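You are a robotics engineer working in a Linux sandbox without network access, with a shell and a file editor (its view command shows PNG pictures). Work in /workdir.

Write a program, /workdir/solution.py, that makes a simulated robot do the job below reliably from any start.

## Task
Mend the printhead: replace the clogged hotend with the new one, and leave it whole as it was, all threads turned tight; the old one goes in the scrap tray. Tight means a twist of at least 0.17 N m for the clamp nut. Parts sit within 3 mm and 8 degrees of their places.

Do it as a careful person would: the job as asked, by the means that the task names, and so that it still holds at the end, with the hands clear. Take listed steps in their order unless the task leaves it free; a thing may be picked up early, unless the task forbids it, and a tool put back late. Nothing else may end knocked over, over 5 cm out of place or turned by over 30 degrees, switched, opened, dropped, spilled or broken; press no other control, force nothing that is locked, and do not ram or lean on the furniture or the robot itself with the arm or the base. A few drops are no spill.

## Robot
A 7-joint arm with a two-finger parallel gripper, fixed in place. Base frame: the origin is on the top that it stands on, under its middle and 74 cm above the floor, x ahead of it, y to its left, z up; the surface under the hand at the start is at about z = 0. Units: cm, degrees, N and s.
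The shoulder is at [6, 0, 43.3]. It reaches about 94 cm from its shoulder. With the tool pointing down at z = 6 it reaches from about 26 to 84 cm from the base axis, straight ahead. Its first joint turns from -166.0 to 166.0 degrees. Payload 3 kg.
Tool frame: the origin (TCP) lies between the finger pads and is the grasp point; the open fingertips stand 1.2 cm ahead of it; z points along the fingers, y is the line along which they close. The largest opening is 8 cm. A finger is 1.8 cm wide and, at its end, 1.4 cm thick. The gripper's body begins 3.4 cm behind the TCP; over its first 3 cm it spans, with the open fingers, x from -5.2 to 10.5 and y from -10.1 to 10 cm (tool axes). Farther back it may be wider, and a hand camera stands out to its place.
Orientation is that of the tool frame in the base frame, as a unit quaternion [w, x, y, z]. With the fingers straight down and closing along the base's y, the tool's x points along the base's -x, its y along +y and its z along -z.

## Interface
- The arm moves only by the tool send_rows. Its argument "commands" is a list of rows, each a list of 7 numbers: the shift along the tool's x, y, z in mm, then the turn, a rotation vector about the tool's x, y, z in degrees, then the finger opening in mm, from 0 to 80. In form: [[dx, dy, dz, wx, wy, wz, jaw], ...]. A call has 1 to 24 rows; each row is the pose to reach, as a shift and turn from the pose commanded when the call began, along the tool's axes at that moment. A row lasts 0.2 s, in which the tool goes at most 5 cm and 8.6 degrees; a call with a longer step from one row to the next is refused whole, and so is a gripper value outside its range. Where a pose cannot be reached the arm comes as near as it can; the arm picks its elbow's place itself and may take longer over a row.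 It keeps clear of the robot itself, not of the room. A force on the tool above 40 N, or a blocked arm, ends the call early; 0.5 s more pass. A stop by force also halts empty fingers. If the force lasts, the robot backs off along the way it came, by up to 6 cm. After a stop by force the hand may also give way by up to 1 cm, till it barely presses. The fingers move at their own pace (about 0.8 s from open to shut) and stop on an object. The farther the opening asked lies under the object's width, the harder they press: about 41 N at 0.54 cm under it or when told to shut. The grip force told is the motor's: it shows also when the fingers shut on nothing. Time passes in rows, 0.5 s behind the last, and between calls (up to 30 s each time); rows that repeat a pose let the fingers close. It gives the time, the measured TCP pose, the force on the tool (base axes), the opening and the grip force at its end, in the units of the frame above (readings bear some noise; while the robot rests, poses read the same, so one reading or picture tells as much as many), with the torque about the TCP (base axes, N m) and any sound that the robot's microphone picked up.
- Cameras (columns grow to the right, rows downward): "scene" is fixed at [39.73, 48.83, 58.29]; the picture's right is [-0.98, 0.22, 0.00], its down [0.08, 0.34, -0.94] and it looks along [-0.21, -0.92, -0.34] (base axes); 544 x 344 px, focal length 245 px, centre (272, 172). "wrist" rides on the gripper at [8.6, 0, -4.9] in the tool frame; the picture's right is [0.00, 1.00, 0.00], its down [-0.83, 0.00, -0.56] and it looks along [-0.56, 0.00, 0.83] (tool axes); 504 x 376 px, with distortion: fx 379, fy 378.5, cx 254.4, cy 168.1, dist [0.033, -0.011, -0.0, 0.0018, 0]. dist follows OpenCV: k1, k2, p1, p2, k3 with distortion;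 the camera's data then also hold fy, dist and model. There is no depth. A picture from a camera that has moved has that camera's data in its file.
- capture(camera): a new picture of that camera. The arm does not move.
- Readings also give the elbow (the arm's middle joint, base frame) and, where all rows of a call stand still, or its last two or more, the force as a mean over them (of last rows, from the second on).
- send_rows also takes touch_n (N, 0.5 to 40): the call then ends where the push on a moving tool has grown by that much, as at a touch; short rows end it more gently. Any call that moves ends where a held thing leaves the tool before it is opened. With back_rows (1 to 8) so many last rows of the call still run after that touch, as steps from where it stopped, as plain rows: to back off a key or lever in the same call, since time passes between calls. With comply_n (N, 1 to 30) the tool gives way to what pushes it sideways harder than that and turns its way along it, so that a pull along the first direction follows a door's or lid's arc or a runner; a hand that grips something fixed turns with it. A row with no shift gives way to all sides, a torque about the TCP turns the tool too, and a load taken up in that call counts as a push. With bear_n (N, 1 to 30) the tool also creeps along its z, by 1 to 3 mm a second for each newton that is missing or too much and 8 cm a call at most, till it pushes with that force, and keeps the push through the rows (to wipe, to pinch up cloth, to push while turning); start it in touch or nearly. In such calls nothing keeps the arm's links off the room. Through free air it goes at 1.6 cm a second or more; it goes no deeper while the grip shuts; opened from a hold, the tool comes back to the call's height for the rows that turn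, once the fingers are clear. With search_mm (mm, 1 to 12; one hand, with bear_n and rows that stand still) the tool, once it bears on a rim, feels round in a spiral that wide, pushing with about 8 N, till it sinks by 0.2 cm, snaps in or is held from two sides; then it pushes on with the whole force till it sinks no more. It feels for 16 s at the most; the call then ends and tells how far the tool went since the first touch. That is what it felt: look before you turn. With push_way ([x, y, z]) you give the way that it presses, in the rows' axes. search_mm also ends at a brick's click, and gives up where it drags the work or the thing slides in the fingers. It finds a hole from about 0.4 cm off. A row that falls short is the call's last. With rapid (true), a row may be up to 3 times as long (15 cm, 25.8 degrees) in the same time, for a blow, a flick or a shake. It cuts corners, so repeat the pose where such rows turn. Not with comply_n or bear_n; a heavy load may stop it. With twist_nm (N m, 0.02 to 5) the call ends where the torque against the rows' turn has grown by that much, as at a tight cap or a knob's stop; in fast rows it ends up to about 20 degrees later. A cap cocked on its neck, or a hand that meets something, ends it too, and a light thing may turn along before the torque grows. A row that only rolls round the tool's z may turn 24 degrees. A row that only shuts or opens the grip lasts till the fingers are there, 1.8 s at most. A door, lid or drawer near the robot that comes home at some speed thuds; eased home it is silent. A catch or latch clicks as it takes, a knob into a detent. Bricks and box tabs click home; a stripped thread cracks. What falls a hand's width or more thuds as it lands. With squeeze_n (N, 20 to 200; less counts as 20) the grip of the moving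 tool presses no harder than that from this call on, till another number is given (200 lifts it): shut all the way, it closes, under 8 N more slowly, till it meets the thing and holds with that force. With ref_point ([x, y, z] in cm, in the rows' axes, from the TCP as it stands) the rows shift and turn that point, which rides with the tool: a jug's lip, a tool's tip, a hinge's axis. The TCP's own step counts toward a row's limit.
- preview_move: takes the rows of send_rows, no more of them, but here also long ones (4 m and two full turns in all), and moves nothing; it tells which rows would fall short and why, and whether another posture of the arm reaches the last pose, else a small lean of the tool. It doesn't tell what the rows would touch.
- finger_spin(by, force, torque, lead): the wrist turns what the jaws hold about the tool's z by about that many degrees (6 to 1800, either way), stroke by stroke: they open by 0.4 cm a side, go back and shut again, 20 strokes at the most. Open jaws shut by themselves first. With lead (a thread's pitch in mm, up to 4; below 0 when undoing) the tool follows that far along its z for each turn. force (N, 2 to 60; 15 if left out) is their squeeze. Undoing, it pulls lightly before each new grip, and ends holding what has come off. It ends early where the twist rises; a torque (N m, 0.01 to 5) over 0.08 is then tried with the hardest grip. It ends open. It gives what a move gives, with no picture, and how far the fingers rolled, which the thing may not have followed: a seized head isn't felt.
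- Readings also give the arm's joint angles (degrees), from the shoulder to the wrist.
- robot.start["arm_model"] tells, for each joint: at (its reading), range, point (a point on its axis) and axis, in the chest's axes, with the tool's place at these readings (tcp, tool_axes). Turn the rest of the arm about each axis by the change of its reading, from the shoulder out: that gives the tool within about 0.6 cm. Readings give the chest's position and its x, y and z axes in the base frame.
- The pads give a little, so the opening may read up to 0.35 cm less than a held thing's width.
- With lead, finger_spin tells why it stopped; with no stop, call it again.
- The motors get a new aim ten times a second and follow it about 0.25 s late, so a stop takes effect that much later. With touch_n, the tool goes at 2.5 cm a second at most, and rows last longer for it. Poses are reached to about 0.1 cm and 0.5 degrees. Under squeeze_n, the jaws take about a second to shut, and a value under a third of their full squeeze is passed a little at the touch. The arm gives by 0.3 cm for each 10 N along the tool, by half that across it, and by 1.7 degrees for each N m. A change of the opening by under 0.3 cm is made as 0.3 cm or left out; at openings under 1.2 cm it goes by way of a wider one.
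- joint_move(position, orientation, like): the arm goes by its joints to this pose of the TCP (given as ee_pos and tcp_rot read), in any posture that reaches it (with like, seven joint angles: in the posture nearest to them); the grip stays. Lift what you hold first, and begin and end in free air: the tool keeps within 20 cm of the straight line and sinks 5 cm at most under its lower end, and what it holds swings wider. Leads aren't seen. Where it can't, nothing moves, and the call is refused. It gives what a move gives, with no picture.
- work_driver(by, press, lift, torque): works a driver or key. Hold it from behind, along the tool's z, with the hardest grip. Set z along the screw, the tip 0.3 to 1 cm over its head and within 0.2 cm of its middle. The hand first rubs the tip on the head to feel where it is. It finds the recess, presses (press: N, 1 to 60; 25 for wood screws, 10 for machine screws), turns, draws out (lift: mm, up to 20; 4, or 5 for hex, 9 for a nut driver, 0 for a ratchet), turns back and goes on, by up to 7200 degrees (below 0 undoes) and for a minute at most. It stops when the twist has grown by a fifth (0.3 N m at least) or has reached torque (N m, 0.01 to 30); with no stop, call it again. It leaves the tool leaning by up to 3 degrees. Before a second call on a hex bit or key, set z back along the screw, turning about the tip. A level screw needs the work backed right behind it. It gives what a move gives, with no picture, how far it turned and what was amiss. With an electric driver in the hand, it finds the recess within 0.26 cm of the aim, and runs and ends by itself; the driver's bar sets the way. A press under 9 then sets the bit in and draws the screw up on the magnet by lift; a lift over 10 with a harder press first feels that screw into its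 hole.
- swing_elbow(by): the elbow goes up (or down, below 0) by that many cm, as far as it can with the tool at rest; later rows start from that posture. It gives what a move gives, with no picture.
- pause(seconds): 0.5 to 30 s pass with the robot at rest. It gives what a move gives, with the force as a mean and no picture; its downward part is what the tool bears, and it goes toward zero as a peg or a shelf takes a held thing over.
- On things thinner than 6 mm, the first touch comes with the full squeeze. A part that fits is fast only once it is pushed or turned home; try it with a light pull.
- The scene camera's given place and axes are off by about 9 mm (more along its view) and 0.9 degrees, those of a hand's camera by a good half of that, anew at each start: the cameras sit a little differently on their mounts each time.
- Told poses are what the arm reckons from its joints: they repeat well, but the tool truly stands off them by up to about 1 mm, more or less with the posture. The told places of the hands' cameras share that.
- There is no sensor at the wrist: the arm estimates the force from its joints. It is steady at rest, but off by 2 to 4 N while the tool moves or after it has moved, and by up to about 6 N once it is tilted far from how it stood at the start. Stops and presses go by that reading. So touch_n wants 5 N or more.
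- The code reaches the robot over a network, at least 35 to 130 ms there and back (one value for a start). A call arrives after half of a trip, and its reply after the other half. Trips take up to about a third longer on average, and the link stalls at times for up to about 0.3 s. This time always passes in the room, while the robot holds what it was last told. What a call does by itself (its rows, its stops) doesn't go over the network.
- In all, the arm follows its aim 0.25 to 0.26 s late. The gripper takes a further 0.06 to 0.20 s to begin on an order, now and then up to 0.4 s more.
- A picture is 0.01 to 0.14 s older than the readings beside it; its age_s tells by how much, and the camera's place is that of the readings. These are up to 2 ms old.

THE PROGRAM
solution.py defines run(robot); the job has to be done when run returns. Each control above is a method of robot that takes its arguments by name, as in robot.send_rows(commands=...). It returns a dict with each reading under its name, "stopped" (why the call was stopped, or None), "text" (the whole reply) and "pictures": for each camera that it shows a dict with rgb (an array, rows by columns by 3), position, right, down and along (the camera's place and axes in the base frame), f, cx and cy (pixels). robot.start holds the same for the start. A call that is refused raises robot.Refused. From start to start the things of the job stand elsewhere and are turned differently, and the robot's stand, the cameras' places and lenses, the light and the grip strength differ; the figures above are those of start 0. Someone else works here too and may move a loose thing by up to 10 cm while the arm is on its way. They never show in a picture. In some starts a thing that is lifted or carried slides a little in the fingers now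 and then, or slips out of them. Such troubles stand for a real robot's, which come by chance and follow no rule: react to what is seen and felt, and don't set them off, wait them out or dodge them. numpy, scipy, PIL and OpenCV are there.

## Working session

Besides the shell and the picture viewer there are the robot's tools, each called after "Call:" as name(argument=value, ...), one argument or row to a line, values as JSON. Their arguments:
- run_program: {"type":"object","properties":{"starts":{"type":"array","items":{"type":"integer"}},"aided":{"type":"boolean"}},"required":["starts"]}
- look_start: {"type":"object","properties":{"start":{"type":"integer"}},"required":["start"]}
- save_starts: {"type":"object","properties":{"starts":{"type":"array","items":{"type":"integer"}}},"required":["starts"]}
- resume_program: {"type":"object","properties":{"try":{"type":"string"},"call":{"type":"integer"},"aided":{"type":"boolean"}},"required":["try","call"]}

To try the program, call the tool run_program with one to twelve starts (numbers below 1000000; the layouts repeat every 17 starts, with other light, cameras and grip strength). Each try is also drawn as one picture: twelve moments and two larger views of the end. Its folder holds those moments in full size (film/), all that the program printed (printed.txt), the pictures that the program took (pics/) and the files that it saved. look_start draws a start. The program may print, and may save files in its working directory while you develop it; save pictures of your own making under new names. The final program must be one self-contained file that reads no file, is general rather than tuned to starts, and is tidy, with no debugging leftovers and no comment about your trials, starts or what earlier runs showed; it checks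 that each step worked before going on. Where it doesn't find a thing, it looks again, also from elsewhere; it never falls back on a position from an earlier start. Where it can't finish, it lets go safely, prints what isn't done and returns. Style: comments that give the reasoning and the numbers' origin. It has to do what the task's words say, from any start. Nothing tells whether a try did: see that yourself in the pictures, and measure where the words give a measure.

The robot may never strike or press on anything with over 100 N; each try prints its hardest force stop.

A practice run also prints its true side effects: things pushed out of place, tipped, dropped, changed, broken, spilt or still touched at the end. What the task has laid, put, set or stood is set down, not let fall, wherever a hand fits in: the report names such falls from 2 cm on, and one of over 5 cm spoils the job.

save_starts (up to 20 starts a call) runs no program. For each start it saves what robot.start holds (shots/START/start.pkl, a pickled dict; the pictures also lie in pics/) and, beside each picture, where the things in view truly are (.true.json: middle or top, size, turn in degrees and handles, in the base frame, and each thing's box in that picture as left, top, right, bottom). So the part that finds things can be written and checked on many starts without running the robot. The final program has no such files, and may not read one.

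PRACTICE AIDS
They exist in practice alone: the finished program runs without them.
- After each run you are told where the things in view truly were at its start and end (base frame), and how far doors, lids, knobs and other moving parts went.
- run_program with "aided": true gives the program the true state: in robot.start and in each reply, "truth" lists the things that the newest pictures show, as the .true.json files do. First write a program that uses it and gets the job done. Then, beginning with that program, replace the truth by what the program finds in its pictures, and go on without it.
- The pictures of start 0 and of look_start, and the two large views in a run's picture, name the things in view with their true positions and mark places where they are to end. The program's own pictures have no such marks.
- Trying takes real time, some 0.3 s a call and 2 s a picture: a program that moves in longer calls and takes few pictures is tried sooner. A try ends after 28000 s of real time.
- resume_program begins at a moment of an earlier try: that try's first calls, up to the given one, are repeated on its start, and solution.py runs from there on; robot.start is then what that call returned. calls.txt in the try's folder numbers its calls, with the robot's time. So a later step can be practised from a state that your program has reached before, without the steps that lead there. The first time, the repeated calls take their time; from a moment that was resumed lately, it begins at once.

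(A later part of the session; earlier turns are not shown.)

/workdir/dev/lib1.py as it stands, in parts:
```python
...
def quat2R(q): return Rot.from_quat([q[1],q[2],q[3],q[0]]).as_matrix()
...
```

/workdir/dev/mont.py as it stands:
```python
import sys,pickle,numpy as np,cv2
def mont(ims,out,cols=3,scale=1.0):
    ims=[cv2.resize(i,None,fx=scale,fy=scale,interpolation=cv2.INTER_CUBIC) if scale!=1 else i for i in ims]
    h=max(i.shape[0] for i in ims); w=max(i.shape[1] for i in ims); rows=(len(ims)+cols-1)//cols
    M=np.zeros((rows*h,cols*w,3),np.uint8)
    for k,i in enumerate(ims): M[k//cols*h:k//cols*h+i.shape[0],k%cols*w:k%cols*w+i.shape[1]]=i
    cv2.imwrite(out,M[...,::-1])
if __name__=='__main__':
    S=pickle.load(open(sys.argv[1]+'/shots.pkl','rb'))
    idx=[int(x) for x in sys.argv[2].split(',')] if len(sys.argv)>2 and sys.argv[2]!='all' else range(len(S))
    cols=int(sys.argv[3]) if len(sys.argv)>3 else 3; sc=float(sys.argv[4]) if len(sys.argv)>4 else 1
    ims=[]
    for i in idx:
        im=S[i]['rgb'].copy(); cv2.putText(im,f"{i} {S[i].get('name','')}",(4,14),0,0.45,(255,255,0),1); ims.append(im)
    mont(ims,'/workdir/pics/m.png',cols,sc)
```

```bash
cd /workdir; cat runs/012_start0/printed.txt | cut -c1-200
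```

```text
   STOP 587.1 [52.45, -32.98, 6.59] [1.6, 0.4, -0.7] the twist at the wrist rose to the torque asked for
spin 0.25 587.1 [52.45, -32.98, 6.59] F [1.6, 0.4, -0.7] M [0.23, 0.12, 0.05] 3.78 0.0 yaw 181.1 184.0 4 None
      nut [52.4, -33.0, 5.8] -15.0 0
   STOP 599.7 [52.42, -32.96, 6.67] [2.3, 0.7, -0.6] the twist at the wrist rose to the torque asked for
spin 0.25 599.7 [52.42, -32.96, 6.67] F [2.3, 0.7, -0.6] M [0.01, 0.19, 0.05] 3.78 0.1 yaw 177.8 2.0 2 None
      nut [52.4, -33.0, 5.8] -15.0 0
spin 0.35 659.3 [52.38, -32.98, 6.58] F [2.8, -0.3, -1.6] M [0.23, 0.35, 0.19] 3.78 0.1 yaw 178.3 720.0 6 None
      nut [52.4, -33.0, 5.8] -17.0 0
grip 664.6 [52.42, -32.95, 6.71] F [1.3, -0.3, -0.9] M [0.2, -0.02, 0.23] 2.35 40.5 yaw 270.0 None None None
fwd 665.7 [52.42, -32.95, 6.71] F [1.9, -0.4, -0.6] M [0.22, 0.31, 0.21] 2.35 41.4 yaw 270.0 None None None
fwd 666.9 [52.42, -32.95, 6.71] F [2.3, -0.6, -1.3] M [0.14, -0.02, 0.32] 2.35 41.3 yaw 270.0 None None None
fwd 668.0 [52.42, -32.94, 6.71] F [2.2, -0.6, -1.7] M [0.18, 0.15, 0.34] 2.35 40.6 yaw 270.0 None None None
fwd 669.2 [52.42, -32.94, 6.71] F [1.9, -0.6, -1.7] M [0.18, 0.03, 0.36] 2.35 41.3 yaw 270.0 None None None
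fwd 670.3 [52.43, -32.94, 6.71] F [2.3, -0.8, -1.6] M [0.14, 0.19, 0.39] 2.35 40.9 yaw 270.0 None None None
fwd 671.5 [52.43, -32.94, 6.71] F [2.0, 0.1, -1.9] M [0.27, 0.28, 0.28] 2.35 40.5 yaw 270.0 None None None
fwd 672.6 [52.43, -32.94, 6.71] F [2.5, -0.3, -1.9] M [0.25, 0.37, 0.24] 2.35 41.0 yaw 270.0 None None None
fwd 673.7 [52.43, -32.93, 6.71] F [2.2, 0.2, -1.9] M [0.25, 0.33, 0.37] 2.35 41.1 yaw 270.0 None None None
fwd 674.9 [52.43, -32.93, 6.71] F [1.4, 0.1, -2.5] M [0.17, -0.09, 0.43] 2.35 40.7 yaw 270.0 None None None
fwd 676.0 [52.43, -32.93, 6.71] F [2.0, 0.2, -2.5] M [0.16, -0.1, 0.37] 2.35 41.0 yaw 270.0 None None None
fwd 677.2 [52.44, -32.92, 6.72] F [1.5, 0.3, -2.2] M [0.12, -0.11, 0.43] 2.35 40.7 yaw 270.0 None None None
fwd 678.3 [52.44, -32.92, 6.72] F [0.8, 0.1, -2.1] M [0.18, 0.09, 0.5] 2.35 40.6 yaw 270.0 None None None
      nut [52.4, -33.0, 5.8] -18.0 0
back 679.5 [52.44, -32.92, 6.72] F [2.2, 2.7, -1.5] M [0.29, 0.29, 0.24] 2.35 40.8 yaw 270.0 None None None
back 680.6 [52.44, -32.93, 6.72] F [1.0, 0.5, -1.8] M [0.2, 0.12, 0.13] 2.35 40.9 yaw 270.0 None None None
back 681.8 [52.44, -32.94, 6.72] F [0.6, -0.4, -1.2] M [0.26, 0.27, 0.16] 2.35 41.1 yaw 270.0 None None None
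back 682.9 [52.44, -32.94, 6.72] F [1.2, -0.5, -1.4] M [0.3, 0.25, 0.12] 2.35 41.0 yaw 270.0 None None None
back 684.1 [52.44, -32.94, 6.72] F [1.0, -0.6, -1.4] M [0.29, 0.27, 0.12] 2.35 41.2 yaw 270.0 None None None
back 685.2 [52.44, -32.94, 6.72] F [1.6, -0.7, -1.6] M [0.29, 0.21, 0.03] 2.35 40.5 yaw 270.0 None None None
back 686.4 [52.44, -32.95, 6.72] F [1.3, -0.4, -1.6] M [0.27, 0.24, 0.03] 2.35 40.8 yaw 270.0 None None None
back 687.5 [52.44, -32.94, 6.72] F [0.9, -1.0, -1.8] M [0.31, 0.2, -0.04] 2.35 41.2 yaw 270.0 None None None
back 688.6 [52.43, -32.95, 6.72] F [1.3, -0.8, -2.2] M [0.26, -0.14, 0.01] 2.35 40.6 yaw 270.0 None None None
back 689.8 [52.43, -32.95, 6.71] F [1.6, -0.9, -2.3] M [0.26, -0.14, 0.07] 2.35 41.0 yaw 270.0 None None None
back 690.9 [52.43, -32.95, 6.71] F [0.8, -0.3, -2.2] M [0.22, 0.17, -0.15] 2.35 41.0 yaw 270.0 None None None
back 692.1 [52.43, -32.95, 6.71] F [0.4, -0.3, -2.0] M [0.21, 0.2, -0.1] 2.35 41.0 yaw 270.0 None None None
back 693.2 [52.43, -32.95, 6.71] F [1.5, -0.3, -2.5] M [0.14, 0.17, -0.19] 2.35 41.1 yaw 270.0 None None None
back 694.4 [52.43, -32.96, 6.71] F [0.9, 0.0, -2.8] M [0.18, -0.24, -0.01] 2.35 40.9 yaw 270.0 None None None
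back 695.5 [52.43, -32.96, 6.71] F [1.0, 0.4, -2.6] M [0.17, -0.23, -0.09] 2.35 40.2 yaw 270.0 None None None
back 696.6 [52.43, -32.96, 6.71] F [0.9, 0.3, -2.6] M [0.15, -0.24, -0.04] 2.35 41.2 yaw 270.0 None None None
back 697.8 [52.43, -32.96, 6.71] F [0.9, 0.5, -2.2] M [0.15, 0.14, -0.17] 2.35 41.4 yaw 270.0 None None None
back 699.1 [52.43, -32.96, 6.7] F [1.2, 0.5, -2.2] M [0.15, 0.14, -0.18] 2.35 41.1 yaw 270.0 None None None
back 700.3 [52.43, -32.96, 6.7] F [1.3, 0.1, -2.0] M [0.17, 0.15, -0.13] 2.35 41.0 yaw 270.0 None None None
back 701.4 [52.43, -32.97, 6.7] F [1.9, 0.0, -2.2] M [0.12, 0.12, -0.01] 2.35 40.2 yaw 270.0 None None None
back 702.5 [52.43, -32.97, 6.7] F [1.7, 0.5, -2.1] M [0.16, -0.14, -0.02] 2.35 41.1 yaw 270.0 None None None
back 703.7 [52.43, -32.97, 6.7] F [1.1, 0.3, -2.1] M [0.24, -0.26, 0.06] 2.35 41.0 yaw 270.0 None None None
      nut [52.4, -33.0, 5.8] -13.0 0
```

```bash
cd /workdir/dev; cat > chk.py <<'EOF'
import pickle,numpy as np
exec(open('lib1.py').read())
CAM=np.array([8.6,0,-4.9])
np.set_printoptions(precision=4,suppress=True,linewidth=200)
M=[];A=[];b=[]
S=[p for r in ('009_start0','010_start0') for p in pickle.load(open(f'../runs/{r}/shots.pkl','rb'))]
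for p in S:
    R=quat2R(p['tcp_rot']); Rc=np.column_stack([p['right'],p['down'],p['along']])
    M.append(R.T@Rc); A.append(np.hstack([R,np.eye(3)])); b.append(p['position']-p['ee_pos'])
Mm=Rot.from_matrix(np.array(M)).mean(); print(Mm.as_matrix(), np.degrees(np.arcsin(Mm.as_matrix()[0,2])))
print(np.array([(Mm.inv()*Rot.from_matrix(m)).as_rotvec(degrees=True) for m in M]).std(0))
x=np.linalg.lstsq(np.vstack(A),np.concatenate(b),rcond=None)[0]; print(x)
r=(np.vstack(A)@x-np.concatenate(b)).reshape(-1,3); print(r.std(0),abs(r).max(0))
for p,q in zip(S,r): print(p['name'],p['ee_pos'],q)
EOF
python3 chk.py | head -40
```

```text
[[-0.0003 -0.8272 -0.562 ]
 [ 1.     -0.0003  0.    ]
 [-0.0002 -0.562   0.8272]] -34.192510653894544
[0.069  0.0593 0.0565]
[ 8.6001  0.0023 -4.8285 -0.0432  0.1214  0.027 ]
[0.0194 0.0147 0.0154] [0.0356 0.0388 0.033 ]
hot [54.97, -30.73, 8.94] [-0.0257  0.0146 -0.0324]
hot [54.94, -30.75, 4.06] [ 0.0315 -0.0155 -0.0124]
hotheld [54.97, -30.73, 4.07] [ 0.0156 -0.0157 -0.0125]
hotheld [54.99, -30.76, 6.41] [ 0.0215 -0.0055 -0.0224]
hotheld [54.96, -30.77, 9.95] [ 0.0215 -0.0055 -0.0224]
tray [69.93, -31.97, 9.92] [-0.021  -0.0131 -0.0017]
tray [81.96, -32.28, 6.92] [ 0.012  -0.001  -0.0146]
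tray [82.02, -32.35, 2.89] [ 0.012  -0.011   0.0254]
tray [78.81, -32.43, 9.96] [-0.0179  0.0298 -0.0089]
empty 11 -90 [54.93, -34.31, 10.93] [ 0.0274 -0.0085 -0.0046]
empty 11 -45 [56.92, -33.46, 10.91] [0.0102 0.0072 0.0055]
empty 11 0 [57.69, -31.44, 10.93] [-0.0022  0.0229  0.0038]
empty 11 45 [56.93, -29.46, 10.88] [0.0245 0.0045 0.0092]
empty 11 90 [54.91, -28.69, 10.9] [ 0.0219 -0.0119  0.0077]
new 9 -90 [42.36, -32.77, 8.85] [ 0.0343  0.0019 -0.0011]
new 9 -45 [44.3, -31.89, 8.89] [-0.0291  0.0157 -0.027 ]
new 9 0 [45.12, -29.94, 8.88] [-0.0129 -0.0203  0.0083]
new 9 45 [44.3, -28.01, 8.83] [ 0.0058  0.0028 -0.0092]
new 9 90 [42.3, -27.17, 8.86] [-0.0156 -0.0182  0.0219]
parked 9 -90 [54.95, -22.77, 8.93] [-0.0121  0.0146  0.0077]
parked 9 -45 [56.9, -21.91, 8.94] [-0.0076  0.0246  0.0037]
parked 9 0 [57.68, -19.94, 8.91] [ 0.0071  0.0014 -0.0216]
parked 9 45 [56.91, -17.98, 8.85] [-0.002  -0.0048  0.0096]
parked 9 90 [54.94, -17.15, 8.94] [-0.0216 -0.001   0.0039]
new [42.72, -30.34, 5.92] [ 0.0211 -0.0056 -0.0061]
new [42.67, -30.31, 1.82] [-0.0189  0.0244  0.0239]
newheld [42.67, -30.31, 1.82] [-0.0189  0.0244  0.0239]
newheld [42.64, -30.46, 8.89] [-0.0089  0.0044 -0.0061]
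newheld [55.01, -30.86, 6.65] [-0.0148 -0.0155  0.0077]
newin [55.05, -30.84, 3.97] [-0.0348  0.0045 -0.0123]
newin [55.01, -30.72, 10.89] [-0.0148  0.0145 -0.0023]
bar [60.11, -19.91, 5.06] [ 0.0158 -0.006   0.027 ]
barheld [60.03, -19.9, 1.52] [0.0356 0.0112 0.0142]
barheld [55.43, -32.9, 8.07] [-0.0245 -0.016   0.0142]
```

```bash
cd /workdir/dev; cat > geo.py <<'EOF'
import pickle,numpy as np,cv2
from scipy.spatial.transform import Rotation as Rot
from scipy.optimize import least_squares
from mont import mont
np.set_printoptions(precision=3,suppress=True,linewidth=200)
def Rz(d): return Rot.from_euler('z',d,degrees=True).as_matrix()
def load(r): return pickle.load(open(f'/workdir/runs/{r}/shots.pkl','rb'))
def cam(p,m):
    R=np.column_stack([p['right'],p['down'],p['along']]); u,_,vt=np.linalg.svd(R); R=u@vt
    return p['position']+R@m[:3], R@Rot.from_rotvec(m[3:6],degrees=True).as_matrix()
def proj(p,m,X):
    c,R=cam(p,m); q=(np.atleast_2d(X)-c)@R; x=q[:,0]/q[:,2]; y=q[:,1]/q[:,2]
    k1,k2,p1,p2,k3=p['dist']; r2=x*x+y*y; g=1+k1*r2+k2*r2*r2
    xd=x*g+2*p1*x*y+p2*(r2+2*x*x); yd=y*g+p1*(r2+2*y*y)+2*p2*x*y
    return np.column_stack([p['f']*xd+p['cx'],p['fy']*yd+p['cy']])
C0=np.array([55,-32,0.]); H0=Rz(180)
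def W(X): return C0+np.atleast_2d(X)@H0.T
def tri(obs,m):
    return least_squares(lambda X:np.concatenate([proj(p,m,W(X))[0]-uv for p,uv in obs]),[0,0,2.])
def back(p,m,uv,z):
    return least_squares(lambda X:proj(p,m,W([*X,z]))[0]-uv,[0,0.]).x
EOF
cat > ba.py <<'EOF'
from geo import *
S9=load('009_start0'); S5=load('005_start0'); S8=load('008_start0')[:21]; S10=load('010_start0')
m=np.zeros(6); s=1/1.6
A,B,D=S9[9],S9[11],S9[13]
print(tri([(A,np.array([498,428])*s),(B,np.array([985-806,299])*s)],m).x)
print(tri([(A,np.array([383,428])*s),(B,np.array([951-806,175])*s)],m).x)
print(tri([(D,np.array([218,930-602])*s),(B,np.array([1408-806,352])*s)],m).x)
X=[]
for uv in ((383,428),(498,428),(384,499),(489,499)): X.append([*back(A,m,np.array(uv)*s,tri([(A,np.array([498,428])*s),(B,np.array([985-806,299])*s)],m).x[2]),tri([(A,np.array([498,428])*s),(B,np.array([985-806,299])*s)],m).x[2]])
z=tri([(D,np.array([218,930-602])*s),(B,np.array([1408-806,352])*s)],m).x[2]
for p,uv in ((A,(245,422)),(A,(617,422)),(D,(218,328)),(D,(640,328))): X.append([*back(p,m,np.array(uv)*s,z),z])
X=np.array(X); print(X)
S=S5[:25]+S8+S9+S10
def dot(p,uv,rad,win):
    g=cv2.cvtColor(p['rgb'],cv2.COLOR_RGB2GRAY).astype(np.float32)
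    d=cv2.GaussianBlur(g,(0,0),rad*1.3)-cv2.GaussianBlur(g,(0,0),rad*0.65)
    u,v=np.round(uv).astype(int); w=win
    if not(w+8<u<504-w-8 and w+8<v<376-w-8): return None
    sub=d[v-w:v+w+1,u-w:u+w+1]; j,i=np.unravel_index(sub.argmax(),sub.shape)
    if i in(0,2*w) or j in(0,2*w) or sub.max()<8: return None
    y,x=v-w+j,u-w+i
    f=lambda a,b,c:0.5*(a-c)/(a-2*b+c)
    return np.array([x+f(*d[y,x-1:x+2]),y+f(*d[y-1:y+2,x])])
for win in (14,7,4,3):
    obs=[]
    for p in S:
        for k,x in enumerate(X):
            c,R=cam(p,m); dz=(W(x)[0]-c)@R[:,2]
            if dz<3: continue
            uv=dot(p,proj(p,m,W(x))[0],379*(0.2 if k<4 else .15)/dz,win)
            if uv is not None: obs.append((p,k,uv))
    def res(v): return np.concatenate([proj(p,v[:6],W(v[6+3*k:9+3*k]))[0]-uv for p,k,uv in obs]+[0.01*v[:6]])
    r=least_squares(res,np.r_[m,X.ravel()],loss='cauchy',f_scale=1.0 if win>5 else .5); m=r.x[:6]; X=r.x[6:].reshape(-1,3)
    print(win,len(obs),m,np.median(abs(r.fun)))
print(X)
np.save('m0.npy',m)
EOF
python3 ba.py
```

```text
[-1.763  4.163  6.052]
[0.965 4.231 5.908]
[-5.278 -5.877  2.945]
[[ 0.667  4.692  6.052]
 [-2.036  4.691  6.052]
 [ 0.692  7.385  6.052]
 [-2.031  7.384  6.052]
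 [ 5.047  7.949  2.945]
 [-6.363  7.949  2.945]
 [-5.039 -5.517  2.945]
 [ 6.45  -5.487  2.945]]
14 199 [-0.875 -0.768 -0.522 -0.109  0.331  0.006] 0.35019890423632205
7 276 [-0.898 -0.767 -0.529 -0.104  0.308  0.027] 0.2515614461511291
4 273 [-0.902 -0.973 -0.213 -0.093  0.324  0.024] 0.21928040696539597
3 274 [-0.901 -0.997 -0.178 -0.094  0.321  0.02 ] 0.22110755787343805
[[ 1.541  5.392  4.29 ]
 [-1.526  5.389  4.29 ]
 [ 1.537  8.455  4.28 ]
 [-0.86   7.987  5.759]
 [ 6.591  9.311  0.643]
 [-6.604  9.305  0.642]
 [-6.583 -6.188  0.669]
 [ 6.609 -6.177  0.648]]
```

```bash
cd /workdir/dev; cat > rect.py <<'EOF'
from geo import *
m=np.load('m0.npy')
def rect(p,m,z,x0,x1,y0,y1,s=45,T=None):
    xs=np.arange(x0,x1,1/s); ys=np.arange(y1,y0,-1/s); X,Y=np.meshgrid(xs,ys)
    Q=np.column_stack([X.ravel(),Y.ravel(),np.full(X.size,z)])
    uv=proj(p,m,W(Q) if T is None else T[0]+Q@Rz(T[1]).T).reshape(*X.shape,2).astype(np.float32)
    im=cv2.remap(p['rgb'],uv[...,0],uv[...,1],cv2.INTER_CUBIC)
    for x in range(int(np.ceil(x0)),int(x1)+1):
        for y in range(int(np.ceil(y0)),int(y1)+1):
            cv2.circle(im,(int(round((x-x0)*s)),int(round((y1-y)*s))),1,(0,255,0),-1)
        cv2.putText(im,str(x),(int((x-x0)*s)-4,10),0,0.35,(255,255,0))
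    for y in range(int(np.ceil(y0)),int(y1)+1): cv2.putText(im,str(y),(0,int((y1-y)*s)+4),0,0.35,(255,255,0))
    cv2.putText(im,f'z={z}',(20,im.shape[0]-6),0,0.5,(255,255,0))
    return im
if __name__=='__main__':
    S9=load('009_start0'); S5=load('005_start0'); S8=load('008_start0')[:21]
    # nut top centre from the outline of its hole
    obs=[]
    for p in S5[12:24]:
        g=cv2.cvtColor(p['rgb'],cv2.COLOR_RGB2HSV); k=((g[...,0]>17)&(g[...,0]<32)&(g[...,1]>120)).astype(np.uint8)
    mont([rect(p,m,6.5,0.5,4.5,-1,3,90) for p in S5[18:24]]+[rect(p,m,5.1,-4.5,-.5,-1,3,90) for p in S5[18:24]],'/workdir/pics/m.png',4)
EOF
python3 rect.py
```

```text
(no output)
```

View /workdir/pics/m.png

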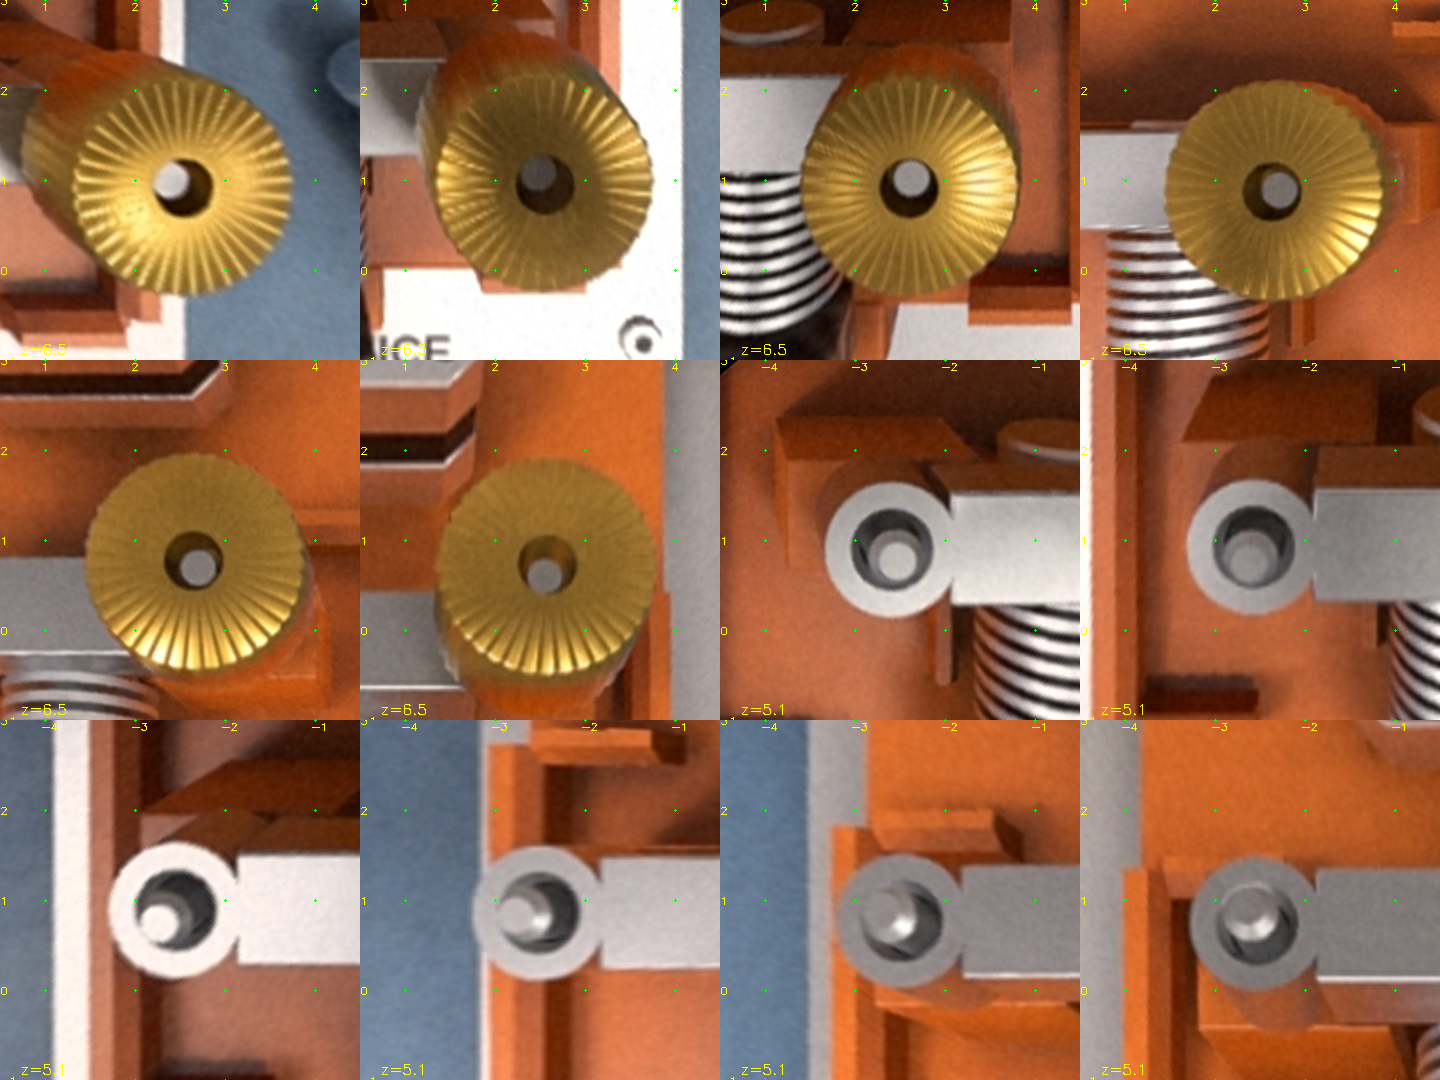

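```bash
cd /workdir/dev; cat >> geo.py <<'EOF'
_load=load
def load(r):
    S=_load(r)
    for p in S: p['position']=p['position']-np.array([-0.043,0.121,0.027])
    return S
EOF
cat > r2.py <<'EOF'
from rect import *
m=m+np.r_[-0.23*np.array([0,-.562,.827]),0,0,0]; np.save('m1.npy',m); print(m)
S9=load('009_start0'); S5=load('005_start0'); S8=load('008_start0')[:21]
mont([rect(S9[4],m,0.6,-8.5,8.5,-8,11,40),rect(S5[2],m,0.6,-8.5,8.5,-8,11,40),rect(S9[9],m,2.2,-6.5,6.5,-5,11,52),rect(S9[13],m,2.2,-6.5,6.5,-5,11,52)],'/workdir/pics/m.png',2)
mont([rect(S5[8],m,7.0,-5.5,5.5,-3.5,3.5,70),rect(S5[8],m,8.0,-5.5,5.5,-3.5,3.5,70),rect(S5[11],m,7.0,-5.5,5.5,-3.5,3.5,70),rect(S5[11],m,8.0,-5.5,5.5,-3.5,3.5,70)]+[rect(S9[k],m,1.1,-5.5,5.5,-3.5,3.5,70,(np.array([42.4,-30,0]),-52)) for k in (14,17)],'/workdir/pics/m1.png',2)
EOF
python3 r2.py
```

```text
[-0.901 -0.868 -0.369 -0.094  0.321  0.02 ]
```

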